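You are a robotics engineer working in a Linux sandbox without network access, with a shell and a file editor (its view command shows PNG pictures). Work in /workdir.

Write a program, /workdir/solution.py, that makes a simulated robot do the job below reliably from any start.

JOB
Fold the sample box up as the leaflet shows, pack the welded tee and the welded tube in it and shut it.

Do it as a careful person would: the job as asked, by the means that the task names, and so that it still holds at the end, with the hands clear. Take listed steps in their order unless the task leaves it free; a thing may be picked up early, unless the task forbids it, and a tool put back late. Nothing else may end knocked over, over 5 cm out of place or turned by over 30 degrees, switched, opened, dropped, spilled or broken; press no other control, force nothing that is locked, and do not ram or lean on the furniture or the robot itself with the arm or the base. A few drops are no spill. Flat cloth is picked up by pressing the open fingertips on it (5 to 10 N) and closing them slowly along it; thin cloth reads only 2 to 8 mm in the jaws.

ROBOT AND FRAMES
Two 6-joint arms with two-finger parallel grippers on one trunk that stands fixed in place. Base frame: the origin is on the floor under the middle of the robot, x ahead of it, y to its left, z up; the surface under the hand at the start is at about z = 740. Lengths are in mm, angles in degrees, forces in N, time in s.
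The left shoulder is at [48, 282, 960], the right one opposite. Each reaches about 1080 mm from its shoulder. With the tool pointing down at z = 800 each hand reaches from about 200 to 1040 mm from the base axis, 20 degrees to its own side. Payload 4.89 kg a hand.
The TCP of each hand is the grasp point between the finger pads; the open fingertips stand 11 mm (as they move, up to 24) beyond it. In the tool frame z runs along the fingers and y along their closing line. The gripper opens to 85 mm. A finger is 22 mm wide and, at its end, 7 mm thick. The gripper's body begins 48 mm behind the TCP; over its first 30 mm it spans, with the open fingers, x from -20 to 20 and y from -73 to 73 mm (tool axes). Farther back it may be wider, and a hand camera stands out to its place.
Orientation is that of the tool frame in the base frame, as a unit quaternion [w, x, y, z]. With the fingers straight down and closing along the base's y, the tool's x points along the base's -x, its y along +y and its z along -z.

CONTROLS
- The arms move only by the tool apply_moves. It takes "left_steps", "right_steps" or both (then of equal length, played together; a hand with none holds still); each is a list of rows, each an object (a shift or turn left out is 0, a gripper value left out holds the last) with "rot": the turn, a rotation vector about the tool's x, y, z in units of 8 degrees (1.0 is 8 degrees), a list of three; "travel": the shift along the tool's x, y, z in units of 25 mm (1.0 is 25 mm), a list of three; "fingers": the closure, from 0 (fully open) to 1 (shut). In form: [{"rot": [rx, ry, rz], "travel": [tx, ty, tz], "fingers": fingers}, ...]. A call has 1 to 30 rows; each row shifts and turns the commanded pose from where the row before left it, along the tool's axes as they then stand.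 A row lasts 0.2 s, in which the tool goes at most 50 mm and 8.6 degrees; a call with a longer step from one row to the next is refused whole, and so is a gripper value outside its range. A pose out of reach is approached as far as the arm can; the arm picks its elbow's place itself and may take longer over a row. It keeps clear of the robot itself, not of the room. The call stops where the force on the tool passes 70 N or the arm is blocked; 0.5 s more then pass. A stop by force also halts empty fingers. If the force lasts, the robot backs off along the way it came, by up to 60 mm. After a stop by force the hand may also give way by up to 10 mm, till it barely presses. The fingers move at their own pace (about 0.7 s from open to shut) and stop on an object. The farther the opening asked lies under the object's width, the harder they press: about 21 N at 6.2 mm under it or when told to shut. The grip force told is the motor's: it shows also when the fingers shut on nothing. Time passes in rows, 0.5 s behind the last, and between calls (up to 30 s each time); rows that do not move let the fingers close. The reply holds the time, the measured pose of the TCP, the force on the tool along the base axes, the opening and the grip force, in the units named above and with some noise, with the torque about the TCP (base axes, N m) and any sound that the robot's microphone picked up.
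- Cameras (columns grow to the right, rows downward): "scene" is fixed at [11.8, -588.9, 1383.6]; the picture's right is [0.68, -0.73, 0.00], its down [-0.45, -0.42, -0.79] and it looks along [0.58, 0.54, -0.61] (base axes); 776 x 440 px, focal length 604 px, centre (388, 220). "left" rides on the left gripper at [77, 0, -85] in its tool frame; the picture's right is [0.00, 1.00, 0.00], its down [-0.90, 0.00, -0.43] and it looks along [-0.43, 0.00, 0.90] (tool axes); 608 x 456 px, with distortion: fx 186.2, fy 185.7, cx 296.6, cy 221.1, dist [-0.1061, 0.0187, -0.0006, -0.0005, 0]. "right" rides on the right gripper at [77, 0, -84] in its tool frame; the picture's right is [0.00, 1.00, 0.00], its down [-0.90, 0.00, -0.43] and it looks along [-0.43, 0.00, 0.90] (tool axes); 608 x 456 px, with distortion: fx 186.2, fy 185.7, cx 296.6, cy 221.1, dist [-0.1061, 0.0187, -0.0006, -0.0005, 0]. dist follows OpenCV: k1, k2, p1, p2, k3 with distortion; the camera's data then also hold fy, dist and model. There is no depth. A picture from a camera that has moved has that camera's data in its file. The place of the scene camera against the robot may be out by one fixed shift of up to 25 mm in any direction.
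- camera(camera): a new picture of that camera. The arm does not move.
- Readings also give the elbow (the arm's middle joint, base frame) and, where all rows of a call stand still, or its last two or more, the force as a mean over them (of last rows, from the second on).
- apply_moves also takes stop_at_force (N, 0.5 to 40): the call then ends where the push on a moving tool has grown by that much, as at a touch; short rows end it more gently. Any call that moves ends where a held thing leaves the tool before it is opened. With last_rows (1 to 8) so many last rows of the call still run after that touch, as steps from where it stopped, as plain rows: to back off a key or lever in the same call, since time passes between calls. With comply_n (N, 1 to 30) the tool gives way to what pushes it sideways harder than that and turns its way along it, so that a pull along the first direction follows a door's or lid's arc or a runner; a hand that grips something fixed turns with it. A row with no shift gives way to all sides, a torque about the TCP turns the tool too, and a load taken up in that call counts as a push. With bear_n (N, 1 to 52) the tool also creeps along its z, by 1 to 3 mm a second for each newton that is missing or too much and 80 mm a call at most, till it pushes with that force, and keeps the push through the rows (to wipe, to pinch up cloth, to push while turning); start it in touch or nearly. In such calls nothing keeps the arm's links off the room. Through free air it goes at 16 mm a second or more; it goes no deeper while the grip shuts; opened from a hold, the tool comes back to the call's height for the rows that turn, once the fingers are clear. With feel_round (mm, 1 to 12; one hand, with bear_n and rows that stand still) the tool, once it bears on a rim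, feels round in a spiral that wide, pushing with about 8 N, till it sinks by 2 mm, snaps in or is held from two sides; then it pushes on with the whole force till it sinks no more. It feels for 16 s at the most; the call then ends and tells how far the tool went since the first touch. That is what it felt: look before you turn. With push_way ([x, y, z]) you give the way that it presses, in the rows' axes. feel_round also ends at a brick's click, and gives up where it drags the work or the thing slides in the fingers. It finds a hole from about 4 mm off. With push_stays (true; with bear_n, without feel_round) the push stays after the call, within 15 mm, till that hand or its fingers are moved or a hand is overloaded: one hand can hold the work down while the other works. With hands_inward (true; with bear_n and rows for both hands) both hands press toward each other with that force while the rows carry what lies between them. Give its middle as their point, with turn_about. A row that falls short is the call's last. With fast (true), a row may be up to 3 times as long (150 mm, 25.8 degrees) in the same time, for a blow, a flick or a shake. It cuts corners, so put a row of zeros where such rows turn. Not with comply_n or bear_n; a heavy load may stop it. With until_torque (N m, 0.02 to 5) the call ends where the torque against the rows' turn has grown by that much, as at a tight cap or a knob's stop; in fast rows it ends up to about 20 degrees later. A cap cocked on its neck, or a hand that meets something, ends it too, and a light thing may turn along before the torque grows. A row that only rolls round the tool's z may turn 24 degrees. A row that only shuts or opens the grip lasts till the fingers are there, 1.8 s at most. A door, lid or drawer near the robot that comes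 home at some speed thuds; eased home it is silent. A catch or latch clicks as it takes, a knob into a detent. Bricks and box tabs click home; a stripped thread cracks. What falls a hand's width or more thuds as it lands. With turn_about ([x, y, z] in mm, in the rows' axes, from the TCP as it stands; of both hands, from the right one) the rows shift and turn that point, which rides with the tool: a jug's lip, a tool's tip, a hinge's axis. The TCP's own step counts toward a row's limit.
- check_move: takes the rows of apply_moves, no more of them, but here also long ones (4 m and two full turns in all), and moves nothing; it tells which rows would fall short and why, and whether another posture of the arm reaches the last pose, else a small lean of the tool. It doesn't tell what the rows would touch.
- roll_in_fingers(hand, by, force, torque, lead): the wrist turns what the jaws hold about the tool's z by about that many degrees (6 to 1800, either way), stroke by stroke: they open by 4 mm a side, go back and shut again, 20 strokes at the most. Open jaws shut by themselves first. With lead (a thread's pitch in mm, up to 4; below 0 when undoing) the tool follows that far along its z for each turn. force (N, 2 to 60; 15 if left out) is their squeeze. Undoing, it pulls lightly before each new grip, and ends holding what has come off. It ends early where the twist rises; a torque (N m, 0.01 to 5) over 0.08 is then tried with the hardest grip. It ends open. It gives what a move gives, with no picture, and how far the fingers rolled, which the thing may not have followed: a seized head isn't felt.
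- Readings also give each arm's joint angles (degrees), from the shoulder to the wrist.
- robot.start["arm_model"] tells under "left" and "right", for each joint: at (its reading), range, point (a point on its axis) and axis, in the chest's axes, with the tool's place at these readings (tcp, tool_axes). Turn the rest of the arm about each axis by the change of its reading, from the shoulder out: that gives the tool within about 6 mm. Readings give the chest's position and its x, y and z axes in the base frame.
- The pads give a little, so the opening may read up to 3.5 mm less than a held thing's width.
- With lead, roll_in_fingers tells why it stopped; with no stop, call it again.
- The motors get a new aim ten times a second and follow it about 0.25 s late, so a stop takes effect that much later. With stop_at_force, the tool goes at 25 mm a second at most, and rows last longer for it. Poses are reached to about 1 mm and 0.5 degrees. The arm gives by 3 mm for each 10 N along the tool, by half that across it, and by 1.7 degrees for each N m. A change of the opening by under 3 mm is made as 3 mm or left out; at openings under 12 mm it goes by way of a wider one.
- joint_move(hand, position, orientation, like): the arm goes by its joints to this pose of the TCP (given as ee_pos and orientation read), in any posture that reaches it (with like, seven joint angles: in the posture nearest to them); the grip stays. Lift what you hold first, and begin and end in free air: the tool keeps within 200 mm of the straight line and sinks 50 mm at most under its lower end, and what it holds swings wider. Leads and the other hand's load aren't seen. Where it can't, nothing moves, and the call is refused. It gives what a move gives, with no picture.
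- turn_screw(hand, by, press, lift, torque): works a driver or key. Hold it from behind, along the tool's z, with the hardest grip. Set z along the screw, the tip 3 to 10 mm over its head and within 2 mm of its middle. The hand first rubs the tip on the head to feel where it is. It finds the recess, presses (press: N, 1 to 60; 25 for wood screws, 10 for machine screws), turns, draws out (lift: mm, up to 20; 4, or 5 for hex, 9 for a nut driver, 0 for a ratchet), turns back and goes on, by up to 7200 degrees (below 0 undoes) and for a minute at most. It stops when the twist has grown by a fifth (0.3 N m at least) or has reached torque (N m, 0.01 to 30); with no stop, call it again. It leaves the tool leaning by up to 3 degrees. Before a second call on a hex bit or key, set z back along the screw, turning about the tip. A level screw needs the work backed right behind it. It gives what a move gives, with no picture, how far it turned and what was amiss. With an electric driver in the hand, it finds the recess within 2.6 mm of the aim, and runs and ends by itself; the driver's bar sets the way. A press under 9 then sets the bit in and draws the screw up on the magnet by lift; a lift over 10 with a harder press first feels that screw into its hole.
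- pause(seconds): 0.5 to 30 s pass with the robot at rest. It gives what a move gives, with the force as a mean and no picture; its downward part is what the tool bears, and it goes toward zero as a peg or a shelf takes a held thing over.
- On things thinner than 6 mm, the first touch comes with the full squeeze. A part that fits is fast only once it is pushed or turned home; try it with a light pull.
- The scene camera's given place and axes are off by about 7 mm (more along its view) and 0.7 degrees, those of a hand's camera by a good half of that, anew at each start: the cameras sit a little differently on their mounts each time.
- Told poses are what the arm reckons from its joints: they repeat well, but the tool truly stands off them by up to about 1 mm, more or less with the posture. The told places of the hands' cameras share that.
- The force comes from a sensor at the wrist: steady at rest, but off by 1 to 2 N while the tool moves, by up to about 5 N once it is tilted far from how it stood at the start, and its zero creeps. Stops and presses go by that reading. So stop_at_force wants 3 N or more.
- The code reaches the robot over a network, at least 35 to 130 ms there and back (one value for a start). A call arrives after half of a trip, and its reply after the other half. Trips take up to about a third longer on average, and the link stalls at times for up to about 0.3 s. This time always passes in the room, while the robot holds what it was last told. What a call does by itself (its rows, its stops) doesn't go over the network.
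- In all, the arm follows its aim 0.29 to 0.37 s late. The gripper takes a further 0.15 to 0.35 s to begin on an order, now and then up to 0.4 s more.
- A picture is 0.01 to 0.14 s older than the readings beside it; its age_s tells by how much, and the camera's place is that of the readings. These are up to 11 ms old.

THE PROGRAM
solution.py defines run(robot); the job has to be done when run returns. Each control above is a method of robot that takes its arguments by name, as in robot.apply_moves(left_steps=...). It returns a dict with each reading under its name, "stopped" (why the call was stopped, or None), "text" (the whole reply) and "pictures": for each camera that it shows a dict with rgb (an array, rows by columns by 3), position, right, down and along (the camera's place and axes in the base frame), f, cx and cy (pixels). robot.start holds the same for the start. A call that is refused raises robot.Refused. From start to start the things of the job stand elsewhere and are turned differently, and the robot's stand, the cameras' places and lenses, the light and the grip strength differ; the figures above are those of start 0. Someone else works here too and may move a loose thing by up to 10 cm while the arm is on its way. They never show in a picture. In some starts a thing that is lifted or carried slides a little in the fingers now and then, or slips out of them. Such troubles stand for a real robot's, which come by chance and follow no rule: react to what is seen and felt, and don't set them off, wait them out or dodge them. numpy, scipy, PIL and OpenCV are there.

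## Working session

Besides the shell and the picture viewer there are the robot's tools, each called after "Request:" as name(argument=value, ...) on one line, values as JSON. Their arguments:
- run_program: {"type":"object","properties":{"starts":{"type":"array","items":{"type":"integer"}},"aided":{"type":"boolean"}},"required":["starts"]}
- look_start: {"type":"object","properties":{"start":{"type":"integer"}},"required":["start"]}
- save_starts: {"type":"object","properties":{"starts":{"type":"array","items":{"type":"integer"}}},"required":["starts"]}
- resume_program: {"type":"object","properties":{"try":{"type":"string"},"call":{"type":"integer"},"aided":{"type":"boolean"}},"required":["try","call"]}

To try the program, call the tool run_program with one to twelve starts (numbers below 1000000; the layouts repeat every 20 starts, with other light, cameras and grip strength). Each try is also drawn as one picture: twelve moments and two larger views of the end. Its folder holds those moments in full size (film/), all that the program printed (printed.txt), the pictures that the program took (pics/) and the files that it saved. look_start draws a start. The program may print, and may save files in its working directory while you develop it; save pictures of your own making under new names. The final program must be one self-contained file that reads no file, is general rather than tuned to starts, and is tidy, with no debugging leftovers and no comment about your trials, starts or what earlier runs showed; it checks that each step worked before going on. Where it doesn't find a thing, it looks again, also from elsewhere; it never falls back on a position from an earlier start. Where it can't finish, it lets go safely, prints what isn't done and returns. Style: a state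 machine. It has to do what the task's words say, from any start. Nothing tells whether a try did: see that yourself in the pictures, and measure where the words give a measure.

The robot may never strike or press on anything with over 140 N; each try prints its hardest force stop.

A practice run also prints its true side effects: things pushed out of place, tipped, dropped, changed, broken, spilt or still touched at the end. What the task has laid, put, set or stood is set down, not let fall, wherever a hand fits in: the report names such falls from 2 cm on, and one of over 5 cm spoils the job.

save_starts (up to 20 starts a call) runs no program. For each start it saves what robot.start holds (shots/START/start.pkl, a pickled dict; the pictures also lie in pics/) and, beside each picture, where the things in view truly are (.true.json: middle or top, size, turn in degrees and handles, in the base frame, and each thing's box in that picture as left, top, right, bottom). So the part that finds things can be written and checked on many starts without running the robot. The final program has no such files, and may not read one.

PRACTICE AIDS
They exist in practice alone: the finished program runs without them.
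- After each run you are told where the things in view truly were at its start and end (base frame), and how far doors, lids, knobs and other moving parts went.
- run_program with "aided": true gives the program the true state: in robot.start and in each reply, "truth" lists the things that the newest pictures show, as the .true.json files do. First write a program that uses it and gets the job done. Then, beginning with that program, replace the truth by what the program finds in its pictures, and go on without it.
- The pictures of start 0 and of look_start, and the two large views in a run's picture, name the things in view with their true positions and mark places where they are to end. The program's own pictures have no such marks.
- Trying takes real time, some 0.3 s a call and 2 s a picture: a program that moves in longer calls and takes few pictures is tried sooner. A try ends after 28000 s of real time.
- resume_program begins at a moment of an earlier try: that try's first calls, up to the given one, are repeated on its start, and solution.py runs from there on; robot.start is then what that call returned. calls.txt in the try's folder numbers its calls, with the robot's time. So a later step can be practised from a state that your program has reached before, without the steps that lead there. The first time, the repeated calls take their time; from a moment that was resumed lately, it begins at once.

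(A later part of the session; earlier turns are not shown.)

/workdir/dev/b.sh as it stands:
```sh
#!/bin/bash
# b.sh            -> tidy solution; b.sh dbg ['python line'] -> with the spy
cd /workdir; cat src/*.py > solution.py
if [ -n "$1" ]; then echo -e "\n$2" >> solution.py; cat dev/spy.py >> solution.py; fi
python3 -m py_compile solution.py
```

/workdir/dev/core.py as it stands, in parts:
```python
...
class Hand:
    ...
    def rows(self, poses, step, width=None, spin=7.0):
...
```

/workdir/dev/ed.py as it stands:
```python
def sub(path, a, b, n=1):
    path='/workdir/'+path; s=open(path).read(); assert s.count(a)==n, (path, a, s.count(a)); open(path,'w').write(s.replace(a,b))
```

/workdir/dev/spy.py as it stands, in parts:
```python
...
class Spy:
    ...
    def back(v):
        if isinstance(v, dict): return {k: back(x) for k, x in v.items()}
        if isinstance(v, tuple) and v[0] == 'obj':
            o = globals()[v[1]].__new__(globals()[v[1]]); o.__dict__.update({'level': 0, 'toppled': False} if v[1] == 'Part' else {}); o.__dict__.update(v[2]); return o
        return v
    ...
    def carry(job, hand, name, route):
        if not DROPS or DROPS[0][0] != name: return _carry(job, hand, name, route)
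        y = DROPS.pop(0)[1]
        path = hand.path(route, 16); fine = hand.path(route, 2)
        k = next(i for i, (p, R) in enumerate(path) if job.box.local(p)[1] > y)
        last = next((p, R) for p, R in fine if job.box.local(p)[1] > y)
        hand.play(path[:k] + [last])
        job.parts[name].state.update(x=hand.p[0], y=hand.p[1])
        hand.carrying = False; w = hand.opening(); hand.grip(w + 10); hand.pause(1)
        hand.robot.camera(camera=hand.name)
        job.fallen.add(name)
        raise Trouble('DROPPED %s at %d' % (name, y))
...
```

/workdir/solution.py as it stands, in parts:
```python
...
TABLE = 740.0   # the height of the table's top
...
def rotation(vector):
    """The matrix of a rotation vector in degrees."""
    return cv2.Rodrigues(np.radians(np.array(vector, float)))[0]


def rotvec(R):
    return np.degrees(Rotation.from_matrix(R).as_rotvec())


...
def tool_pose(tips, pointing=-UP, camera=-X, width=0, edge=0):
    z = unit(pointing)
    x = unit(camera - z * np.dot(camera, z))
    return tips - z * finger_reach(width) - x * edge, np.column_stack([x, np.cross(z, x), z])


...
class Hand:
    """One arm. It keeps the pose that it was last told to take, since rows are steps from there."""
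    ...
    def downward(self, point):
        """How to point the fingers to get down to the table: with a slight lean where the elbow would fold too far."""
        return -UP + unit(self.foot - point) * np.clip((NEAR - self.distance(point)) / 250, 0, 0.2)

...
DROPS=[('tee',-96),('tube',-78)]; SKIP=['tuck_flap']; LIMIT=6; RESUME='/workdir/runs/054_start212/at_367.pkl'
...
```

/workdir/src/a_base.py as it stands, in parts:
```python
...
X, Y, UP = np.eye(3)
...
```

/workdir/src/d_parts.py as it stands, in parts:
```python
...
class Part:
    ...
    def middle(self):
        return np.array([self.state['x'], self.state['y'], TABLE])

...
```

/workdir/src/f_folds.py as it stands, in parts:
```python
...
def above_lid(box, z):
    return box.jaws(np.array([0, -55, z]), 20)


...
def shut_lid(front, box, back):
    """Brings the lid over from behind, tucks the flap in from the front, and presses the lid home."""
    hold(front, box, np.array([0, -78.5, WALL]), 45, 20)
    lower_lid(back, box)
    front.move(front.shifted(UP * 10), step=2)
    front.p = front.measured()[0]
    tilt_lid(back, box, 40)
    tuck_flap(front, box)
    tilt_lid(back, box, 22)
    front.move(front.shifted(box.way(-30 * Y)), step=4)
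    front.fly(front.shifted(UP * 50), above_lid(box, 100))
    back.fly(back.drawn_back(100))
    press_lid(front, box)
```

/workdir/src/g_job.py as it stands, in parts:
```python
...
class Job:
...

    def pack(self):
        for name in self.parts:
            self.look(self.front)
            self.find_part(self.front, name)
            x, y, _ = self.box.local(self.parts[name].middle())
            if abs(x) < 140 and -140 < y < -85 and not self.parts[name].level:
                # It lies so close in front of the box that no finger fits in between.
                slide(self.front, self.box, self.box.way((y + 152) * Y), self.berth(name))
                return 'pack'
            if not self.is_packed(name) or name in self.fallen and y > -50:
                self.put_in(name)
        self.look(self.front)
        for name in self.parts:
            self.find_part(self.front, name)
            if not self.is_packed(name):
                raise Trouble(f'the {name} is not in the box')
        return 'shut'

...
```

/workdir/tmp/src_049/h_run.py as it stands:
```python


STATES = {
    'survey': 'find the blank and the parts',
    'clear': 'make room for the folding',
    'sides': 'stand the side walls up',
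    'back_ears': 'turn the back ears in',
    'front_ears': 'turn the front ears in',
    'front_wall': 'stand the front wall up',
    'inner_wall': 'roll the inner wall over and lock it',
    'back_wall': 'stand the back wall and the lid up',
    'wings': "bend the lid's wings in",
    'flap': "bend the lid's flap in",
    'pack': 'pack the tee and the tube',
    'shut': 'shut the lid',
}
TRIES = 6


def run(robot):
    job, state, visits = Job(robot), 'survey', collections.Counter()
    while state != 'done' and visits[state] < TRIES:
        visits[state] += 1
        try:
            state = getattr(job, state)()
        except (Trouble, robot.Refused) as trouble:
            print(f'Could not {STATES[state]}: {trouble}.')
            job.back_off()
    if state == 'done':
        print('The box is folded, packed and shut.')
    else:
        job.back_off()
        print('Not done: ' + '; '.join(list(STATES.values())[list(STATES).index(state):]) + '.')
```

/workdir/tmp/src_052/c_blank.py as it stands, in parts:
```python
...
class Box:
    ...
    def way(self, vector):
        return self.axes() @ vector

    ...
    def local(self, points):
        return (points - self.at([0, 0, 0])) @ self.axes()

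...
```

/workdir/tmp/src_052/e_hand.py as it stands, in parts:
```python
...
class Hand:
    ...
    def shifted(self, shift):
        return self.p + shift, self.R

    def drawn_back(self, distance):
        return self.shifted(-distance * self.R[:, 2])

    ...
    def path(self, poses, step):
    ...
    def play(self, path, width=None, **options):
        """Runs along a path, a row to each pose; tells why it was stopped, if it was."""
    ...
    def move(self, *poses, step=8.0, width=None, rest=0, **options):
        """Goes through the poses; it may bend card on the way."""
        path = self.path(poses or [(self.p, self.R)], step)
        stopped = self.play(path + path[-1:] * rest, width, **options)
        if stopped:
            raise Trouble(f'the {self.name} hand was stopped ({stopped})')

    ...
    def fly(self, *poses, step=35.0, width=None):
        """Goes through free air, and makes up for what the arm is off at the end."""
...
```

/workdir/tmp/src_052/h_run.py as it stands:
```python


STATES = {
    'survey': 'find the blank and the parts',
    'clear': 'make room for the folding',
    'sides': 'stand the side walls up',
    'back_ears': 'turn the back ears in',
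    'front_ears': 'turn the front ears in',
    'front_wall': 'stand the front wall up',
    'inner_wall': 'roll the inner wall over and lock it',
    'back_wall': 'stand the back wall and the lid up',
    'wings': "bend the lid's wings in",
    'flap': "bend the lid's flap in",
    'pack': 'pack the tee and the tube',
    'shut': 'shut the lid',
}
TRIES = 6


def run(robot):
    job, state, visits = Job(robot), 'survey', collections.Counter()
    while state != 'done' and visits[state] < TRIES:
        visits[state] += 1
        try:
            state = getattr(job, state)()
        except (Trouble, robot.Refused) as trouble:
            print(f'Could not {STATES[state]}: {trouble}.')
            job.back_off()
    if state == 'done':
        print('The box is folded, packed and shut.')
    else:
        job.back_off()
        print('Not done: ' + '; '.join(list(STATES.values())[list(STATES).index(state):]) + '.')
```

Request:
resume_program(try="054_start212", call=367, aided=true)

```text
start 212: the program ran to its end; ended at 1679 s after 382 calls; force stops 0; side effects: none; picture: runs/060_start212/film.png
truly, at the start (base frame, mm): sample box middle [526.0, 20.0, 741.0], turned -11.0 degrees; welded tee middle [722.0, -265.0, 750.0], turned -47.0 degrees; sample box inside top [527.0, 21.0, 743.0], turned -11.0 degrees; welded tube middle [486.0, 440.0, 750.0], turned -65.0 degrees; sample box lid flap middle [585.0, 318.0, 741.0], turned to 0.0 degrees (shut 90.0, open 0.0); sample box right lid wing middle [671.0, 206.0, 741.0], turned to 0.0 degrees (shut 90.0, open 0.0); sample box lid middle [566.0, 223.0, 741.0], turned to 0.0 degrees (shut 90.0, open 0.0); sample box right front ear middle [620.0, -108.0, 741.0], turned to -0.0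 degrees (shut 90.0, open 0.0); sample box inner wall middle [495.0, -139.0, 741.0], turned to 0.0 degrees (shut 90.0, open 0.0); sample box wall top middle [501.0, -112.0, 741.0], turned to -0.0 degrees (shut 90.0, open 0.0); sample box left lid wing middle [463.0, 246.0, 741.0], turned to 0.0 degrees (shut 90.0, open 0.0); sample box front wall middle [506.0, -85.0, 741.0], turned to -0.0 degrees (shut 90.0, open 0.0); sample box right side middle [640.0, -3.0, 741.0], turned to 0.0 degrees (shut 90.0, open 0.0); sample box right back ear middle [661.0, 101.0, 741.0], turned to 0.0 degrees (shut 90.0, open 0.0); sample box back wall middle [547.0, 124.0, 741.0], turned to -0.0 degrees (shut 90.0, open 0.0); leaflet middle [816.0, 38.0, 873.0], turned -93.0 degrees
truly, at the end (base frame, mm): sample box middle [540.0, 142.0, 741.0], turned 1.0 degrees; welded tee middle [539.0, 169.0, 752.0], turned 2.0 degrees; sample box inside top [540.0, 144.0, 743.0], turned 1.0 degrees; welded tube middle [541.0, 116.0, 753.0], turned 1.0 degrees; yellow plug middle [543.0, 626.0, 748.0], turned -90.0 degrees; sample box lid flap middle [539.0, 245.0, 945.0], turned to -52.2 degrees (shut 90.0, open 0.0); sample box lid middle [539.0, 243.0, 855.0], turned to 48.2 degrees (shut 90.0, open 0.0); sample box right lid wing middle [622.0, 225.0, 855.0], turned to 102.6 degrees (shut 90.0, open 0.0); sample box left lid wing middle [457.0, 223.0, 855.0], turned to 102.7 degrees (shut 90.0, open 0.0); sample box back wall middle [539.0, 239.0, 761.0], turned to 50.8 degrees (shut 90.0, open 0.0); sample box right back ear middle [604.0, 223.0, 766.0], turned to 86.3 degrees (shut 90.0, open 0.0); sample box left back ear middle [475.0, 222.0, 766.0], turned to 86.3 degrees (shut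 90.0, open 0.0); sample box wall top middle [541.0, 64.0, 791.0], turned to 85.2 degrees (shut 90.0, open 0.0); sample box front wall middle [541.0, 60.0, 766.0], turned to 89.4 degrees (shut 90.0, open 0.0); sample box inner wall middle [541.0, 68.0, 767.0], turned to 93.9 degrees (shut 90.0, open 0.0)
truly, parts that move: sample box lid flap turns from 90 (shut) to 0 (open) degrees: 0 at the start, -118 to 53 on the way, -52.2 at the end; sample box right lid wing turns from 90 (shut) to 0 (open) degrees: 0 at the start, 0 to 103.2 on the way, 102.6 at the end; sample box lid turns from 90 (shut) to 0 (open) degrees: 0 at the start, 0 to 82.4 on the way, 48.2 at the end; sample box right front ear turns from 90 (shut) to 0 (open) degrees: -0 at the start, -0 to -0 on the way, -0 at the end; sample box inner wall turns from 90 (shut) to 0 (open) degrees: 0 at the start, 0 to 94.1 on the way, 93.9 at the end; sample box wall top turns from 90 (shut) to 0 (open) degrees: -0 at the start, -0 to 85.2 on the way, 85.2 at the end; sample box left lid wing turns from 90 (shut) to 0 (open) degrees: 0 at the start, 0 to 103.3 on the way, 102.7 at the end; sample box front wall turns from 90 (shut) to 0 (open) degrees: -0 at the start, -0 to 89.5 on the way, 89.4 at the end
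Could not pack the tee and the tube: DROPPED tee at -96.
Could not pack the tee and the tube: DROPPED tube at -78.
Could not shut the lid: the lid does not stay down.
Could not shut the lid: the lid does not stay down.
Could not shut the lid: the lid does not stay down.
Could not shut the lid: the lid does not stay down.
Could not shut the lid: the lid does not stay down.
Could not shut the lid: the lid does not stay down.
Not done: shut the lid.
```

```bash
cd /workdir; grep -vE "hop|retreat|pause|pick.fly|carry.fly|carry.grip.* w(18|34)|look BF.*lid=3" runs/060_start212/log.txt | cut -c1-150 | head -110
```

```text
start side-=89 side+=89 front=89 top=85 inner=94 lid=30 flap=53 wing-=103 wing+=103 fe-=90 be-=85 be+=85 @524,6,741/-2/0 tee@722,-265,750/-47/0 tube@4
== pack #367 0s
#371 part tee m0.98 L0 722 -263 135 err 0 2 2
#373 937s pick.touch r tip 211 -261 10 F -1 1 1 w56 oF -0 0 0 |  
#374 pregrip m0.99 moved 0 0 -2
#375 940s pick.grip r tip 211 -261 5 F -1 1 1 w4 oF -0 0 0 | tee@723,-264,751/-45/0 
#376 941s put_in.pick r tip 211 -261 32 F -1 -0 -1 w4 oF -0 0 0 | tee@723,-264,777/-45/0 
#377 946s put_in.carry r tip 1 -95 68 F -1 -1 -0 w4 oF -0 0 -0 | tee@520,-89,813/-2/0 
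#378 948s carry.grip r tip 1 -95 68 F -0 -1 0 w14 oF 0 0 -0 | @525,11,741/-2/0 tee@508,-130,749/-16/137 
#380 TROUBLE DROPPED tee at -96
== pack #387 964s
#393 part tee m0.91 L0 509 -125 163 err 1 5 -1
#394 976s press_flat.fly r tip 0 28 65 F -1 -0 1 w70 oF -0 0 -0 |  
#395 980s press_flat.touch r tip 0 28 3 F -1 0 2 w70 oF 0 0 0 |  ['stopped in row 14 (right hand): the force on the tool changed by as mu']
#396 981s press_flat.bear r tip 1 28 3 F -2 -2 14 w72 oF 0 0 0 |  
#397 983s slide.bear r tip 2 42 3 F -2 -6 13 w73 oF 1 1 0 | @527,23,741/-2/0 
#398 984s slide.release r tip 0 28 13 F -1 0 0 w70 oF 0 1 0 |  ['stopped in row 4 (right hand): the held thing left the tool; the comma']
#399 985s slide.release r tip 2 27 22 F -1 -0 -0 w70 oF 0 1 -0 |  
#400 986s release.fly r tip 2 27 112 F -1 0 0 w70 oF 0 0 0 |  
== pack #400 986s
#406 part tee m0.88 L0 509 -122 164 err 1 8 0
#408 1000s pick.touch r tip -13 -146 13 F -1 0 1 w56 oF 0 0 0 |  
#409 pregrip m0.99 moved 0 0 0
#410 1003s pick.grip r tip -11 -145 14 F -1 2 14 w14 oF 0 0 -0 | tee@510,-125,755/-16/118 
#411 1005s put_in.pick r tip -13 -147 49 F -1 -0 0 w4 oF -0 0 0 | tee@507,-131,787/-16/91 
#412 1009s carry.carry r tip -0 28 51 F -1 0 0 w4 oF -0 0 -0 | tee@527,42,790/-2/90 
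#413 1012s carry.touch r tip -0 28 25 F -2 0 2 w4 oF 1 0 -0 | tee@527,42,763/-2/90 ['stopped in row 12 (right hand): the force on the tool changed by 
#422 part tube m0.92 L0 428 -259 180 err -0 1 0
#424 1028s pick.touch r tip -90 -285 11 F -1 0 1 w56 oF -0 1 -0 |  
#425 pregrip m0.96 moved 0 0 0
#426 1030s pick.grip r tip -90 -285 6 F -1 0 1 w20 oF -0 0 -1 | tube@429,-259,750/0/0 
#427 1032s put_in.pick r tip -90 -285 32 F -1 0 -0 w20 oF -0 0 -1 | tube@429,-259,776/0/0 
#428 1036s put_in.carry r tip 1 -110 69 F -1 -1 1 w0 oF -0 1 -0 | tube@526,-73,750/-2/180 ['stopped in row 16 (right hand): the held thing left the to
#429 1038s carry.grip r tip 1 -109 68 F -1 -0 0 w10 oF -0 -0 -0 |  
#431 TROUBLE DROPPED tube at -78
== pack #438 1052s
#444 part tee m0.85 L0 529 34 176 err 2 6 -2
#449 part tube m0.92 L0 524 -73 178 err -2 0 -0
#450 1070s press_flat.fly r tip 0 -25 65 F -1 -0 1 w70 oF 0 0 -0 |  
#451 1074s press_flat.touch r tip 0 -25 3 F -2 -0 3 w70 oF 0 0 0 |  ['stopped in row 14 (right hand): the force on the tool changed by as mu']
#452 1075s press_flat.bear r tip 1 -25 3 F -2 -2 14 w72 oF 1 1 0 |  
#453 1079s slide.bear r tip 1 30 -0 F -1 -5 11 w73 oF 0 1 -0 | lid=32 @532,65,741/-2/0 tee@531,74,752/-2/137 
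#454 1080s slide.release r tip 1 -25 11 F -1 0 0 w69 oF 1 0 -0 | tee@531,75,752/-2/137 ['stopped in row 4 (right hand): the held thing left the tool; 
#455 1081s slide.release r tip 1 -26 18 F -1 -0 0 w69 oF 0 0 0 |  
#456 1082s release.fly r tip 1 -26 108 F -1 -1 -0 w69 oF 1 1 0 |  
== pack #456 1082s
#462 part tee m0.80 L0 532 82 179 err 2 8 1
#468 part tube m0.93 L0 524 -73 180 err -2 0 2
#469 1103s press_flat.fly r tip 0 -25 65 F -1 0 1 w70 oF 0 1 -0 |  
#470 1107s press_flat.touch r tip 1 -25 3 F -0 0 2 w70 oF 0 1 -0 |  ['stopped in row 14 (right hand): the force on the tool changed by as mu']
#471 1108s press_flat.bear r tip 1 -25 3 F -2 -3 14 w72 oF 1 1 -0 |  
#472 1110s slide.bear r tip 2 -14 3 F -2 -6 15 w73 oF 0 1 -0 | @533,75,741/-2/0 tee@533,84,752/-2/137 
#473 1111s slide.release r tip 0 -25 13 F -1 -0 0 w70 oF 0 1 -0 |  ['stopped in row 4 (right hand): the held thing left the tool; the comma']
#474 1112s slide.release r tip 2 -27 22 F -1 -0 -0 w70 oF 0 1 -0 |  
#475 1114s release.fly r tip 2 -27 112 F -1 -0 -1 w70 oF 0 0 -0 |  
== pack #475 1114s
#481 part tee m0.84 L0 534 91 176 err 1 7 -2
#487 part tube m0.94 L0 525 -72 177 err -1 1 -1
#489 1135s pick.touch r tip -3 -147 14 F -1 0 1 w56 oF 0 0 0 |  
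#490 pregrip m0.97 moved -0 0 1
#491 1138s pick.grip r tip -3 -147 9 F -1 0 1 w20 oF 0 0 -0 | tube@526,-72,750/-3/180 
#492 1139s put_in.pick r tip -3 -147 34 F -0 0 -0 w20 oF 0 1 0 | tube@526,-72,775/-3/180 
#493 1143s carry.carry r tip -0 -25 38 F -1 -0 -0 w20 oF -0 0 -0 | tube@533,50,777/-2/180 
#494 1145s carry.touch r tip 0 -25 13 F -1 1 2 w20 oF 1 0 -0 | tube@533,50,753/-2/180 ['stopped in row 11 (right hand): the force on the tool changed 
#501 part tee m0.86 L0 534 98 180 err 2 6 0
#503 part tube m0.99 L0 534 52 178 err 1 2 0
== shut #503 1158s
#508 1167s hold.fly r tip -1 -71 71 F -2 1 2 w68 oF 0 0 -1 |  
#509 1168s hold.touch r tip -1 -71 61 F -1 2 3 w68 oF 1 -0 -1 |  ['stopped in row 4 (right hand): the force on the tool changed by as muc']
#510 1170s hold.bear r tip -0 -71 60 F -3 2 19 w70 oF 0 -0 -1 |  
#511 1173s lower_lid.fly l tip 1 232 49 F 0 -0 2 w75 oF -3 2 19 | tee@533,90,752/-1/137 
#512 1177s shut_lid.lower_lid l tip 0 141 85 F -0 -0 1 w75 oF -3 2 19 | back=55 lid=37 be-=87 be+=87 @534,75,741/-2/0 
#513 1181s shut_lid.lower_lid l tip 0 58 66 F -0 0 2 w76 oF -3 2 19 | back=86 lid=59 be-=89 be+=89 
#514 1183s fold.shut_lid r tip -1 -71 62 F -2 1 2 w68 oF 0 1 2 |  ['stopped in row 5 (right hand): the held thing left the tool; the comma']
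#515 1185s fold.shut_lid r tip -0 -71 69 F -2 1 1 w68 oF 0 0 2 |  
#516 1186s shut_lid.tilt_lid l tip 1 56 62 F 0 -0 3 w76 oF -2 1 1 | lid=61 
SKIPPED tuck_flap
#517 1188s shut_lid.tilt_lid l tip 1 51 56 F 0 4 9 w79 oF -1 -1 1 | back=88 lid=64 flap=49 tee@534,91,752/-1/137 tube@534,50,753/-2/180 
#518 1190s fold.shut_lid r tip -0 -94 70 F -2 2 1 w68 oF 0 2 3 | back=90 lid=68 flap=40 @534,73,741/-2/0 tee@533,90,752/-1/137 tube@533,49,753/-2/180 
#519 1191s fold.shut_lid r tip -1 -101 69 F -2 1 0 w68 oF 0 2 3 | @534,72,741/-2/0 tee@533,88,752/-1/137 tube@533,47,753/-2/180 
#520 1196s shut_lid.fly r tip -0 -59 110 F -5 -8 4 w71 oF 5 9 6 | back=82 lid=62 flap=-112 @540,71,741/1/0 tee@538,88,752/1/137 tube@540,46,753/0/180 
#521 1197s shut_lid.fly r tip -0 -58 108 F -4 -8 4 w71 oF 4 9 6 | flap=-115 
#522 1198s shut_lid.fly l tip 1 78 122 F 0 0 0 w75 oF -1 0 2 | back=74 lid=53 flap=-61 @540,87,741/1/0 tee@539,106,752/2/137 tube@541,62,753/0/180 ['s
#523 1199s shut_lid.fly l tip -1 87 142 F 0 0 -0 w74 oF -2 0 1 | back=72 lid=50 flap=-49 
#524 1201s press_lid.fly r tip 0 -54 99 F -1 0 1 w0 oF 0 0 -0 |  
#525 1202s press_lid.fly r tip 1 -55 100 F -1 0 1 w0 oF 0 1 0 |  
#526 1206s press_lid.touch r tip -0 -55 50 F -1 1 3 w0 oF 0 0 0 |  
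#528 1218s shut_lid.press_lid r tip 0 -55 70 F -1 1 0 w0 oF 1 -0 -0 |  
#532 1224s look BF q0.58 FAIL 532,75/-1.7 x-7.7 y-10.8 yaw-2.7 back=88(47) lid=94(38) flap=86(-47)
#536 TROUBLE the lid does not stay down
== shut #540 1236s
#545 1246s hold.fly r tip -0 -70 72 F -1 2 1 w68 oF 0 1 -1 |  
#546 1248s hold.touch r tip -0 -70 60 F -2 2 2 w68 oF 1 1 -1 |  ['stopped in row 4 (right hand): the force on the tool changed by as muc']
#547 1249s hold.bear r tip 0 -71 60 F -4 4 19 w70 oF 0 0 -1 | @540,86,742/1/0 
#548 1252s lower_lid.fly l tip 0 214 73 F -0 -0 2 w75 oF -3 4 19 | tee@539,105,752/2/137 tube@541,60,753/0/180 
#549 1259s shut_lid.lower_lid l tip 1 58 65 F 0 -0 2 w76 oF -2 3 19 | back=85 lid=61 be-=89 be+=89 @540,86,741/1/0 tee@539,104,752/2/137 
#550 1260s fold.shut_lid r tip -0 -71 62 F -2 2 1 w68 oF -0 0 3 |  ['stopped in row 5 (right hand): the held thing left the tool; the comma']
#551 1262s fold.shut_lid r tip -0 -71 69 F -1 2 1 w68 oF 0 0 3 |  
#552 1263s shut_lid.tilt_lid l tip 1 55 61 F -0 1 3 w76 oF -1 1 1 | lid=63 
#553 1267s tuck_flap.fly r tip 1 -59 158 F -1 2 1 w0 oF 0 0 1 | back=87 lid=66 flap=-60 tee@539,105,752/2/137 tube@541,60,753/1/180 
#554 1272s shut_lid.tuck_flap r tip 1 -80 104 F -1 2 1 w0 oF 0 0 3 | lid=62 flap=-56 @540,85,741/1/0 tee@539,104,752/2/137 
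#555 1277s shut_lid.tuck_flap r tip 0 -71 54 F -2 3 4 w0 oF 0 -1 2 |  
#556 1279s shut_lid.tilt_lid l tip 1 49 52 F -1 2 3 w76 oF -2 2 4 | back=90 lid=77 flap=-74 tube@541,60,753/0/180 
#557 1281s fold.shut_lid r tip 1 -102 53 F -2 2 2 w0 oF 0 1 1 | flap=-60 tube@541,59,753/0/180 
#558 1283s shut_lid.fly r tip 0 -57 101 F -1 -4 1 w0 oF 0 3 4 | back=86 lid=81 flap=-114 @540,86,741/1/0 tee@539,105,752/2/137 tube@541,60,753/0/180 
#559 1284s shut_lid.fly r tip 1 -55 100 F -2 -4 2 w0 oF -1 3 4 | flap=-118 
#560 1285s shut_lid.fly l tip 1 87 143 F 1 -0 1 w75 oF -1 1 1 | back=68 lid=56 flap=-56 @540,99,741/1/0 tee@538,118,752/2/137 tube@540,72,753/1/180 
#561 1286s press_lid.fly r tip 0 -54 100 F -1 1 0 w0 oF 1 -0 1 |  
#562 1290s press_lid.touch r tip 0 -53 50 F -2 2 5 w0 oF 1 -1 0 |  
#564 1303s shut_lid.press_lid r tip -0 -54 69 F -1 0 0 w0 oF 0 -0 0 |  
```

```bash
cd /workdir; PYTHONPATH=dev python3 - <<'E'
from ed import sub
sub('src/f_folds.py', '''    front.move(front.shifted(box.way(-30 * Y)), step=4)
    front.fly(front.shifted(UP * 50), above_lid(box, 100))
    back.fly(back.drawn_back(100))
''', '''    front.move(front.shifted(box.way(-60 * Y)), step=4)
    front.fly(front.shifted(UP * 55))
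    back.fly(back.drawn_back(100))
''')
sub('src/h_run.py', "TRIES = 6", "TRIES = 8")
E
dev/b.sh dbg "SKIP=['tuck_flap']; LIMIT=3; RESUME='/workdir/runs/054_start212/at_404.pkl'"
```

```text
(no output)
```

Request:
resume_program(try="054_start212", call=404, aided=true)

```text
start 212: the program ran to its end; ended at 1142 s after 61 calls; force stops 0; side effects: none; picture: runs/061_start212/film.png
truly, at the start (base frame, mm): sample box middle [526.0, 20.0, 741.0], turned -11.0 degrees; welded tee middle [722.0, -265.0, 750.0], turned -47.0 degrees; sample box inside top [527.0, 21.0, 743.0], turned -11.0 degrees; welded tube middle [486.0, 440.0, 750.0], turned -65.0 degrees; sample box lid flap middle [585.0, 318.0, 741.0], turned to 0.0 degrees (shut 90.0, open 0.0); sample box right lid wing middle [671.0, 206.0, 741.0], turned to 0.0 degrees (shut 90.0, open 0.0); sample box lid middle [566.0, 223.0, 741.0], turned to 0.0 degrees (shut 90.0, open 0.0); sample box right front ear middle [620.0, -108.0, 741.0], turned to -0.0 degrees (shut 90.0, open 0.0); sample box inner wall middle [495.0, -139.0, 741.0], turned to 0.0 degrees (shut 90.0, open 0.0); sample box wall top middle [501.0, -112.0, 741.0], turned to -0.0 degrees (shut 90.0, open 0.0); sample box left lid wing middle [463.0, 246.0, 741.0], turned to 0.0 degrees (shut 90.0, open 0.0); sample box front wall middle [506.0, -85.0, 741.0], turned to -0.0 degrees (shut 90.0, open 0.0); sample box right side middle [640.0, -3.0, 741.0], turned to 0.0 degrees (shut 90.0, open 0.0); sample box right back ear middle [661.0, 101.0, 741.0], turned to 0.0 degrees (shut 90.0, open 0.0); sample box back wall middle [547.0, 124.0, 741.0], turned to -0.0 degrees (shut 90.0, open 0.0); leaflet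 middle [816.0, 38.0, 873.0], turned -93.0 degrees
truly, at the end (base frame, mm): sample box middle [523.0, -10.0, 741.0], turned -2.0 degrees; sample box inside top [523.0, -8.0, 743.0], turned -2.0 degrees; sample box wall top middle [520.0, -88.0, 791.0], turned to 85.1 degrees (shut 90.0, open 0.0); sample box front wall middle [520.0, -92.0, 766.0], turned to 89.4 degrees (shut 90.0, open 0.0); sample box inner wall middle [520.0, -85.0, 767.0], turned to 94.1 degrees (shut 90.0, open 0.0); sample box lid flap middle [520.0, -80.0, 766.0], turned to 85.8 degrees (shut 90.0, open 0.0); sample box lid middle [523.0, -3.0, 788.0], turned to 93.9 degrees (shut 90.0, open 0.0); sample box right side middle [614.0, -13.0, 766.0], turned to 89.5 degrees (shut 90.0, open 0.0); sample box left lid wing middle [440.0, -3.0, 770.0], turned to 102.7 degrees (shut 90.0, open 0.0); sample box left side middle [431.0, -7.0, 766.0], turned to 89.5 degrees (shut 90.0, open 0.0); sample box back wall middle [526.0, 73.0, 766.0], turned to 87.6 degrees (shut 90.0, open 0.0); leaflet middle [816.0, 38.0, 873.0], turned -93.0 degrees; yellow plug middle [543.0, 626.0, 748.0], turned -90.0 degrees
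truly, parts that move: sample box lid flap turns from 90 (shut) to 0 (open) degrees: 0 at the start, 0 to 98.2 on the way, 85.8 at the end; sample box right lid wing turns from 90 (shut) to 0 (open) degrees: 0 at the start, 0 to 103.2 on the way, 102.5 at the end; sample box lid turns from 90 (shut) to 0 (open) degrees: 0 at the start, 0 to 93.9 on the way, 93.9 at the end; sample box right front ear turns from 90 (shut) to 0 (open) degrees: -0 at the start, -0 to -0 on the way, -0 at the end; sample box inner wall turns from 90 (shut) to 0 (open) degrees: 0 at the start, 0 to 94.1 on the way, 94.1 at the end; sample box wall top turns from 90 (shut) to 0 (open) degrees: -0 at the start, -0 to 85.1 on the way, 85.1 at the end; sample box left lid wing turns from 90 (shut) to 0 (open) degrees: 0 at the start, 0 to 103.3 on the way, 102.7 at the end; sample box front wall turns from 90 (shut) to 0 (open) degrees: -0 at the start, -0 to 89.4 on the way, 89.4 at the end
Could not shut the lid: the lid does not stay down.
The box is folded, packed and shut.
```

```bash
cd /workdir; grep -vE "hop|retreat|pause|hold\." runs/061_start212/log.txt | sed 's/ t[eu][eb]e\?@[^ ]*//g' | cut -c1-140 | head -70
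```

```text
start side-=89 side+=89 front=89 back=40 top=85 inner=94 lid=30 flap=53 wing-=103 fe-=90 be-=85 be+=85 @524,6,741/-2/0
== shut #404 0s
#407 997s look BF q0.85 522,7/-2.4 x-1.6 y+0.7 yaw-0.4 back=40(40) lid=30(30) flap=62(53)
#411 1008s lower_lid.fly l tip 1 232 49 F 1 -0 1 w75 oF -3 2 20 | 
#412 1013s shut_lid.lower_lid l tip 1 140 85 F 0 0 1 w75 oF -2 3 19 | back=56 lid=37 be-=87 be+=87 
#413 1017s shut_lid.lower_lid l tip 1 58 67 F 0 1 3 w76 oF -3 2 20 | back=87 lid=58 be-=89 be+=89 
#414 1018s fold.shut_lid r tip 1 -71 63 F -2 2 2 w68 oF -0 0 3 |  ['stopped in row 5 (right hand): the held thing left the tool; the comma']
#415 1020s fold.shut_lid r tip 1 -71 70 F -2 1 1 w68 oF -0 1 3 |  
#416 1022s shut_lid.tilt_lid l tip 1 56 62 F 1 -0 2 w76 oF -2 1 1 | back=88 lid=60 
SKIPPED tuck_flap
#417 1025s shut_lid.tilt_lid l tip 1 50 56 F 1 4 8 w78 oF -2 -2 1 | back=90 flap=51 
#418 1027s fold.shut_lid r tip 1 -91 69 F -1 1 1 w68 oF 0 2 3 | lid=67 flap=41 @523,3,741/-2/0 ['stopped in row 6 (left hand): the held thin
#419 1030s fold.shut_lid r tip 1 -131 69 F -2 2 1 w68 oF 0 2 2 | lid=73 @523,-7,741/-2/0 
#420 1031s shut_lid.fly r tip 1 -131 124 F -1 1 0 w68 oF 1 1 2 | @523,-8,741/-2/0 
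#421 1032s shut_lid.fly l tip -0 87 145 F 1 0 0 w75 oF -2 1 1 | back=63 lid=48 be-=87 be+=87 
#422 1033s shut_lid.fly l tip 0 86 143 F 1 0 1 w75 oF -2 1 1 |  
#423 1037s press_lid.fly r tip -0 -54 99 F -2 0 1 w0 oF 1 0 0 |  
#424 1041s press_lid.touch r tip -0 -54 49 F -1 1 1 w0 oF 0 0 0 |  
#426 1054s shut_lid.press_lid r tip -1 -54 69 F -1 1 0 w0 oF 0 1 0 |  
#431 1060s look BF q0.67 522,-8/-2.2 x-1.5 y+0.2 yaw-0.2 back=41(49) lid=52(40) flap=17(42)
#431 TROUBLE the lid does not stay down
== shut #437 1070s
#441 1075s look BF q0.84 522,-8/-2.2 x-1.3 y+0.1 yaw-0.2 back=49(49) lid=41(40) flap=24(42)
#445 1086s lower_lid.fly l tip 0 207 79 F 1 -0 2 w75 oF -3 2 19 |  
#446 1093s shut_lid.lower_lid l tip 0 58 64 F 0 0 2 w75 oF -3 1 19 | back=86 lid=62 be-=89 be+=89 
#447 1094s fold.shut_lid r tip 1 -71 63 F -1 2 2 w68 oF 1 -0 2 |  ['stopped in row 5 (right hand): the held thing left the tool; the comma']
#448 1096s fold.shut_lid r tip 1 -71 69 F -2 1 0 w68 oF 0 1 2 |  
#449 1097s shut_lid.tilt_lid l tip 1 55 60 F 1 1 3 w75 oF -2 1 1 | back=87 lid=63 
#450 1101s tuck_flap.fly r tip -0 -88 137 F -1 1 2 w0 oF 0 0 2 |  
#451 1105s shut_lid.tuck_flap r tip -0 -72 95 F -1 -1 2 w0 oF 0 3 1 | back=86 lid=66 flap=84 @523,-9,741/-2/0 
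#452 1109s shut_lid.tuck_flap r tip 0 -72 55 F -1 -2 4 w0 oF 0 2 1 | lid=79 flap=98 @523,-8,741/-2/0 
#453 1111s shut_lid.tilt_lid l tip 1 50 53 F 1 5 5 w76 oF -1 -2 3 | lid=80 
#454 1112s fold.shut_lid r tip -0 -85 54 F -2 2 1 w0 oF 1 1 1 | flap=92 @523,-10,741/-2/0 ['stopped in row 4 (left hand): the held thing lef
#455 1116s fold.shut_lid r tip 0 -131 53 F -2 0 2 w0 oF 1 0 2 |  
#456 1117s shut_lid.fly r tip 0 -132 108 F -1 1 1 w0 oF 1 1 1 |  
#457 1118s shut_lid.fly l tip 0 86 144 F 0 -0 0 w75 oF -1 1 1 |  
#458 1119s press_lid.fly r tip 0 -55 100 F -1 0 1 w0 oF 1 0 0 |  
#459 1124s press_lid.touch r tip 0 -55 50 F -1 0 3 w0 oF 1 -0 0 | back=88 lid=94 flap=86 
#461 1136s shut_lid.press_lid r tip 0 -55 70 F -2 1 1 w0 oF 1 0 0 |  
#465 1141s look BF q0.86 522,-9/-2.0 x-0.9 y+0.6 yaw-0.0 back=89(88) lid=88(94) flap=87(86)
end #465 1141s x=523 y=-10 yaw=-2 side-=90 side+=90 front=89 back=88 top=85 inner=94 lid=94 flap=86 wing-=103 wing+=102 fe-=90 be-=90 be+=90
```

```bash
cd /workdir; PYTHONPATH=dev python3 - <<'E'
from ed import sub
sub('dev/spy.py', "y = DROPS.pop(0)[1]\n", "_, y, *dz = DROPS.pop(0)\n")
sub('dev/spy.py', "        hand.play(path[:k] + [last])\n", "        hand.play(path[:k] + [last] + [(last[0] - UP * d, last[1]) for d in dz])\n")
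E
dev/b.sh dbg "DROPS=[('tee',-79,9),('tube',-79,9)]; STOP=('shut',); RESUME='/workdir/runs/054_start212/at_367.pkl'"
```

```text
(no output)
```

Request:
resume_program(try="054_start212", call=367, aided=true)

```text
start 212: the program ran to its end; ended at 1066 s after 85 calls; force stops 0; side effects: none; picture: runs/062_start212/film.png
truly, at the start (base frame, mm): sample box middle [526.0, 20.0, 741.0], turned -11.0 degrees; welded tee middle [722.0, -265.0, 750.0], turned -47.0 degrees; sample box inside top [527.0, 21.0, 743.0], turned -11.0 degrees; welded tube middle [486.0, 440.0, 750.0], turned -65.0 degrees; sample box lid flap middle [585.0, 318.0, 741.0], turned to 0.0 degrees (shut 90.0, open 0.0); sample box right lid wing middle [671.0, 206.0, 741.0], turned to 0.0 degrees (shut 90.0, open 0.0); sample box lid middle [566.0, 223.0, 741.0], turned to 0.0 degrees (shut 90.0, open 0.0); sample box right front ear middle [620.0, -108.0, 741.0], turned to -0.0 degrees (shut 90.0, open 0.0); sample box inner wall middle [495.0, -139.0, 741.0], turned to 0.0 degrees (shut 90.0, open 0.0); sample box wall top middle [501.0, -112.0, 741.0], turned to -0.0 degrees (shut 90.0, open 0.0); sample box left lid wing middle [463.0, 246.0, 741.0], turned to 0.0 degrees (shut 90.0, open 0.0); sample box front wall middle [506.0, -85.0, 741.0], turned to -0.0 degrees (shut 90.0, open 0.0); sample box right side middle [640.0, -3.0, 741.0], turned to 0.0 degrees (shut 90.0, open 0.0); sample box right back ear middle [661.0, 101.0, 741.0], turned to 0.0 degrees (shut 90.0, open 0.0); sample box back wall middle [547.0, 124.0, 741.0], turned to -0.0 degrees (shut 90.0, open 0.0); leaflet middle [816.0, 38.0, 873.0], turned -93.0 degrees
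truly, at the end (base frame, mm): sample box middle [524.0, 6.0, 741.0], turned -2.0 degrees; welded tee middle [524.0, 35.0, 753.0], turned -2.0 degrees; sample box inside top [524.0, 8.0, 743.0], turned -2.0 degrees; welded tube middle [522.0, -19.0, 753.0], turned -2.0 degrees; sample box wall top middle [520.0, -72.0, 791.0], turned to 85.0 degrees (shut 90.0, open 0.0); sample box inner wall middle [521.0, -68.0, 767.0], turned to 94.1 degrees (shut 90.0, open 0.0); sample box front wall middle [520.0, -75.0, 766.0], turned to 89.4 degrees (shut 90.0, open 0.0); sample box left front ear middle [458.0, -70.0, 767.0], turned to 89.6 degrees (shut 90.0, open 0.0); sample box left side middle [432.0, 10.0, 766.0], turned to 88.9 degrees (shut 90.0, open 0.0); sample box right side middle [615.0, 3.0, 766.0], turned to 88.9 degrees (shut 90.0, open 0.0); sample box lid flap middle [530.0, 167.0, 934.0], turned to 53.0 degrees (shut 90.0, open 0.0); sample box left back ear middle [462.0, 89.0, 766.0], turned to 84.9 degrees (shut 90.0, open 0.0); sample box right back ear middle [591.0, 84.0, 766.0], turned to 84.9 degrees (shut 90.0, open 0.0); sample box lid middle [529.0, 152.0, 845.0], turned to 29.8 degrees (shut 90.0, open 0.0); sample box back wall middle [528.0, 107.0, 757.0], turned to 40.0 degrees (shut 90.0, open 0.0); sample box left lid wing middle [446.0, 139.0, 854.0], turned to 103.3 degrees (shut 90.0, open 0.0)
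truly, parts that move: sample box lid flap turns from 90 (shut) to 0 (open) degrees: 0 at the start, 0 to 53 on the way, 53 at the end; sample box right lid wing turns from 90 (shut) to 0 (open) degrees: 0 at the start, 0 to 103.2 on the way, 103.2 at the end; sample box lid turns from 90 (shut) to 0 (open) degrees: 0 at the start, 0 to 29.8 on the way, 29.8 at the end; sample box right front ear turns from 90 (shut) to 0 (open) degrees: -0 at the start, -0 to -0 on the way, -0 at the end; sample box inner wall turns from 90 (shut) to 0 (open) degrees: 0 at the start, 0 to 94.1 on the way, 94.1 at the end; sample box wall top turns from 90 (shut) to 0 (open) degrees: -0 at the start, -0 to 85 on the way, 85 at the end; sample box left lid wing turns from 90 (shut) to 0 (open) degrees: 0 at the start, 0 to 103.3 on the way, 103.3 at the end; sample box front wall turns from 90 (shut) to 0 (open) degrees: -0 at the start, -0 to 89.4 on the way, 89.4 at the end
Could not pack the tee and the tube: DROPPED tee at -79.
Could not pack the tee and the tube: DROPPED tube at -79.
```

```bash
cd /workdir; grep -vE "hop|retreat|pause|pick.fly|carry.fly|carry.grip.* w(18|34)|look BF.*lid=3" runs/062_start212/log.txt | cut -c1-150 | head -60
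```

```text
start side-=89 side+=89 front=89 top=85 inner=94 lid=30 flap=53 wing-=103 wing+=103 fe-=90 be-=85 be+=85 @524,6,741/-2/0 tee@722,-265,750/-47/0 tube@4
== pack #367 0s
#371 part tee m0.98 L0 721 -262 134 err -1 3 1
#373 937s pick.touch r tip 210 -260 10 F -1 1 1 w56 oF -0 0 -0 |  
#374 pregrip m0.99 moved 2 -1 -1
#375 940s pick.grip r tip 210 -260 5 F -1 1 1 w4 oF -0 0 -0 | tee@724,-264,751/-46/0 
#376 941s put_in.pick r tip 210 -260 32 F -2 0 -1 w4 oF -0 0 -0 | tee@723,-264,777/-46/0 
#377 947s put_in.carry r tip 1 -78 59 F -1 -0 0 w4 oF 0 0 0 | tee@523,-72,804/-3/0 
#378 949s carry.grip r tip 1 -78 59 F -1 -0 1 w14 oF -0 0 -1 | tee@523,-72,803/-3/6 
#380 TROUBLE DROPPED tee at -79
== pack #387 964s
#393 part tee m0.97 L52 522 -70 178 err -0 2 1
#395 977s pick.touch r tip 4 -77 65 F -1 -0 1 w56 oF 0 1 -0 |  
#396 pregrip m0.97 moved 0 0 -1
#397 980s pick.grip r tip 4 -77 60 F -1 -0 1 w4 oF 0 1 -0 | tee@523,-71,803/-2/0 
#398 982s put_in.pick r tip 4 -77 86 F -1 0 -1 w4 oF 0 1 0 | tee@523,-71,829/-2/0 
#399 984s carry.carry r tip 0 28 37 F -1 0 0 w4 oF 0 1 -1 | tee@524,34,780/-2/0 
#400 987s carry.touch r tip -0 28 10 F -1 0 2 w4 oF 0 1 -0 | tee@524,35,753/-2/0 ['stopped in row 12 (right hand): the force on the tool changed by as
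#407 part tube m0.89 L0 428 -258 180 err -0 2 0
#409 1001s pick.touch r tip -83 -269 11 F -1 -0 1 w56 oF 0 1 0 |  
#410 pregrip m0.97 moved 0 -1 0
#411 1003s pick.grip r tip -83 -269 7 F -1 -1 1 w20 oF -0 1 -0 | tube@429,-258,750/0/0 
#412 1005s put_in.pick r tip -83 -269 32 F -1 -0 0 w20 oF -0 1 -0 | tube@429,-258,776/0/0 
#413 1009s put_in.carry r tip -0 -78 60 F -1 0 1 w20 oF -0 1 -0 | tube@520,-72,804/-2/0 
#414 1011s carry.grip r tip -0 -78 61 F -1 -0 1 w30 oF 0 1 -0 | tube@520,-73,802/-2/6 
#416 TROUBLE DROPPED tube at -79
== pack #424 1026s
#431 part tee m0.99 L0 524 36 178 err 0 1 0
#436 part tube m0.98 L52 519 -72 178 err -1 1 0
#438 1046s pick.touch r tip 0 -80 65 F -1 0 1 w56 oF 0 1 0 |  
#439 pregrip m0.98 moved 0 0 -1
#440 1048s pick.grip r tip 0 -80 60 F -1 -0 1 w20 oF -0 1 -0 | tube@520,-73,803/-2/0 
#441 1050s put_in.pick r tip -0 -80 86 F -1 -0 -1 w20 oF 0 1 0 | tube@520,-74,829/-2/0 
#442 1052s carry.carry r tip 0 -25 38 F -1 0 0 w20 oF 0 1 -0 | tube@522,-19,780/-2/0 
#443 1055s carry.touch r tip 0 -25 10 F -1 0 1 w20 oF 1 1 0 | tube@522,-19,753/-2/0 ['stopped in row 12 (right hand): the force on the tool changed by
#450 part tee m0.99 L0 523 36 179 err -1 2 1
#452 part tube m0.98 L0 523 -18 180 err 1 1 2
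== shut #452 1066s
end #452 1066s x=524 y=6 yaw=-2 side-=89 side+=89 front=89 back=40 top=85 inner=94 lid=30 flap=53 wing-=103 wing+=103 fe-=90 be-=85 be+=85
```

```bash
cd /workdir; PYTHONPATH=dev python3 - <<'E'
from ed import sub
sub('src/g_job.py', '''    def pack(self):
        for name in self.parts:
''', '''    def pack(self):
        for name in sorted(self.parts, key=lambda name: -self.box.local(self.parts[name].middle())[1]):
''')
E
sed -n 1,60p dev/arm.py; grep -h -B3 -A0 "no longer where\|not between the fingers" runs/04[6-9]*/log.txt runs/05[0-4]*/log.txt | grep -oE "(tee|tube)@[^ ]*|part (tee|tube) m\S+ (L0 )?\S+ \S+" | head -40
```

```text
"""Offline model of the two arms: kinematics and rough shapes (as point clouds with radii)."""
import numpy as np, pickle
from scipy.spatial.transform import Rotation as Rot
_d = pickle.load(open('/workdir/shots/0/start.pkl', 'rb'))
AM = _d['arm_model']; CH = np.array([0, 0, 960.])
IDX = [0, 1, 3, 4, 5, 6]
def rotm(a, t):
    K = np.array([[0, -a[2], a[1]], [a[2], 0, -a[0]], [-a[1], a[0], 0]])
    return np.eye(3) + np.sin(t) * K + (1 - np.cos(t)) * K @ K
def seg(a, b, r, n=None):
    a = np.array(a, float); b = np.array(b, float)
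    n = n or max(2, int(np.linalg.norm(b - a) / (0.35 * r)) + 1)
    return np.c_[np.linspace(a, b, n), np.full(n, r)]
def reach(w): return np.sqrt(57.15 ** 2 - (w / 2 - 4.9) ** 2) - 32.9
def hand_cloud(w):
    """Tool-frame spheres of the gripper."""
    t = reach(w); out = []
    for s in (-1, 1):
        for x in (-7.5, 0, 7.5):
            out.append(seg([x, s * (w / 2 + 3.5), t - 3.5], [x, s * (w / 2 + 3.5), t - 36], 3.5, 10))
        for x in (-8, 8):
            out.append(seg([x, s * (w / 2 + 8), t - 40], [x, s * (w / 2 + 20), t - 55], 6, 4))
            ky, kz = 55 + 13 * w / 85, -62 - 22 * w / 85
            out.append(seg([x, s * (w / 2 + 20), t - 55], [x, s * ky, kz], 7, 8))
            out.append(seg([x, s * ky, kz], [x, s * 31, -88], 7, 5))
        for x in (-13.5, 13.5):
            out.append(seg([x, s * (w / 2 + 8), t - 46], [x, s * 13, -80], 6, 9))
    for y in (-18, 0, 18):
        out.append(seg([0, y, -70], [0, y, -90], 21, 3))
    out.append(seg([0, 0, -108], [0, 0, -190], 39, 6))
    out.append(np.array([[83, y, -97, 18.] for y in (-5, 5)])); out.append(seg([40, 0, -120], [80, 0, -100], 9))
    return np.vstack(out)
class Arm:
    def __init__(self, h):
        m = AM[h]; self.h = h
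        self.q0 = np.radians(np.array(m['at'])[IDX]); self.lim = np.radians(np.array(m['range'])[IDX])
        self.P = np.array(m['point'])[IDX] + CH; A = np.array(m['axis'])[IDX]
        self.A = A / np.linalg.norm(A, axis=1)[:, None]
        self.tcp = np.array(m['tcp']) + CH; U, _, V = np.linalg.svd(np.array(m['tool_axes']).T); self.R = U @ V
        P = self.P; lat = P[4] - P[3]; lat /= np.linalg.norm(lat)
        w2 = P[5] + [0, 0, 100]; f = w2 - P[4]; f /= np.linalg.norm(f)
        e = P[2] + 131 * lat
        self.shapes = [(2, seg(P[1], e, 50)), (2, seg(e + 20 * lat, e - 60 * lat, 60)), (3, seg(P[2] - 5 * lat, P[2] + 100 * lat, 58)),
                       (3, seg(P[2], P[3], 40)), (3, seg(P[3] - 20 * lat, P[3] + 60 * lat, 42)),
                       (4, seg(P[3] + 60 * lat, P[4], 40)), (4, seg(P[4] - 22 * f, P[4] + 50 * f, 42)),
                       (5, seg(P[4] + 50 * f, w2, 40)), (5, seg(w2 + [0, 0, 22], w2 - [0, 0, 60], 42))]
    def links(self, q):
        R = np.eye(3); t = np.zeros(3); L = [(R, t)]
        for i in range(6):
            Ri = rotm(self.A[i], q[i] - self.q0[i])
            t = t + R @ (self.P[i] - Ri @ self.P[i]); R = R @ Ri; L.append((R, t))
        return L
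    def fk(self, q):
        R, t = self.links(q)[6]
        return R @ self.tcp + t, R @ self.R
    def ik(self, p, R, q=None):
        q = (self.q0 if q is None else q).copy()
        for it in range(200):
            L = self.links(q); Rq, t = L[6]; pc = Rq @ self.tcp + t
            e = np.r_[p - pc, 200 * Rot.from_matrix(R @ (Rq @ self.R).T).as_rotvec()]
tube@507,-181,750/0/0
tee@552,-325,750/-59/0
tee@604,-350,750/-176/0
tee@632,-355,750/-177/0
tee@590,-313,750/-22/0
tee@551,-345,750/-24/0
tube@424,-444,750/-177/0
tube@419,-485,750/-175/0
```

```bash
cd /workdir; grep "^==" runs/054_start213/brief.txt | head -5; cat src/*.py > solution.py; cat >> solution.py <<'E'

def run(robot):
    hand = Hand(robot, 'right')
    hand.fly(tool_pose(np.array([400, -400, TABLE + 130]), width=85))
    for x, y in ((270, -420), (285, -420), (270, -340), (300, -420)):
        out = []
        for yaw in (0, 45, 80, 100, 135):
            m = np.array([x, y, TABLE]); along = rotation(UP * yaw)[:, 0]
            camera = along * np.sign(along @ [-1, 0.5 * np.sign(y), 0]); pointing = hand.downward(m)
            depth = 6 + 28 * np.linalg.norm(pointing[:2])
            p0, R0 = hand.p, hand.R; rows = []
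            for z in (110, 60, depth):
                p, R = tool_pose(m + UP * z, pointing, camera)
                rows.append({'travel': (R0.T @ (p - p0) / 25).tolist(), 'rot': (rotvec(R0.T @ R) / 8).tolist()}); p0, R0 = p, R
            out.append('%d: %s' % (yaw, robot.check_move(right_steps=rows)['text'][:130].replace('\n', ' ')))
        print(x, y, '\n  ' + '\n  '.join(out))
E
```

```text
== survey #0 0s
== clear #30 44s
== clear #49 86s
== sides #162 296s
== back_ears #226 480s
```

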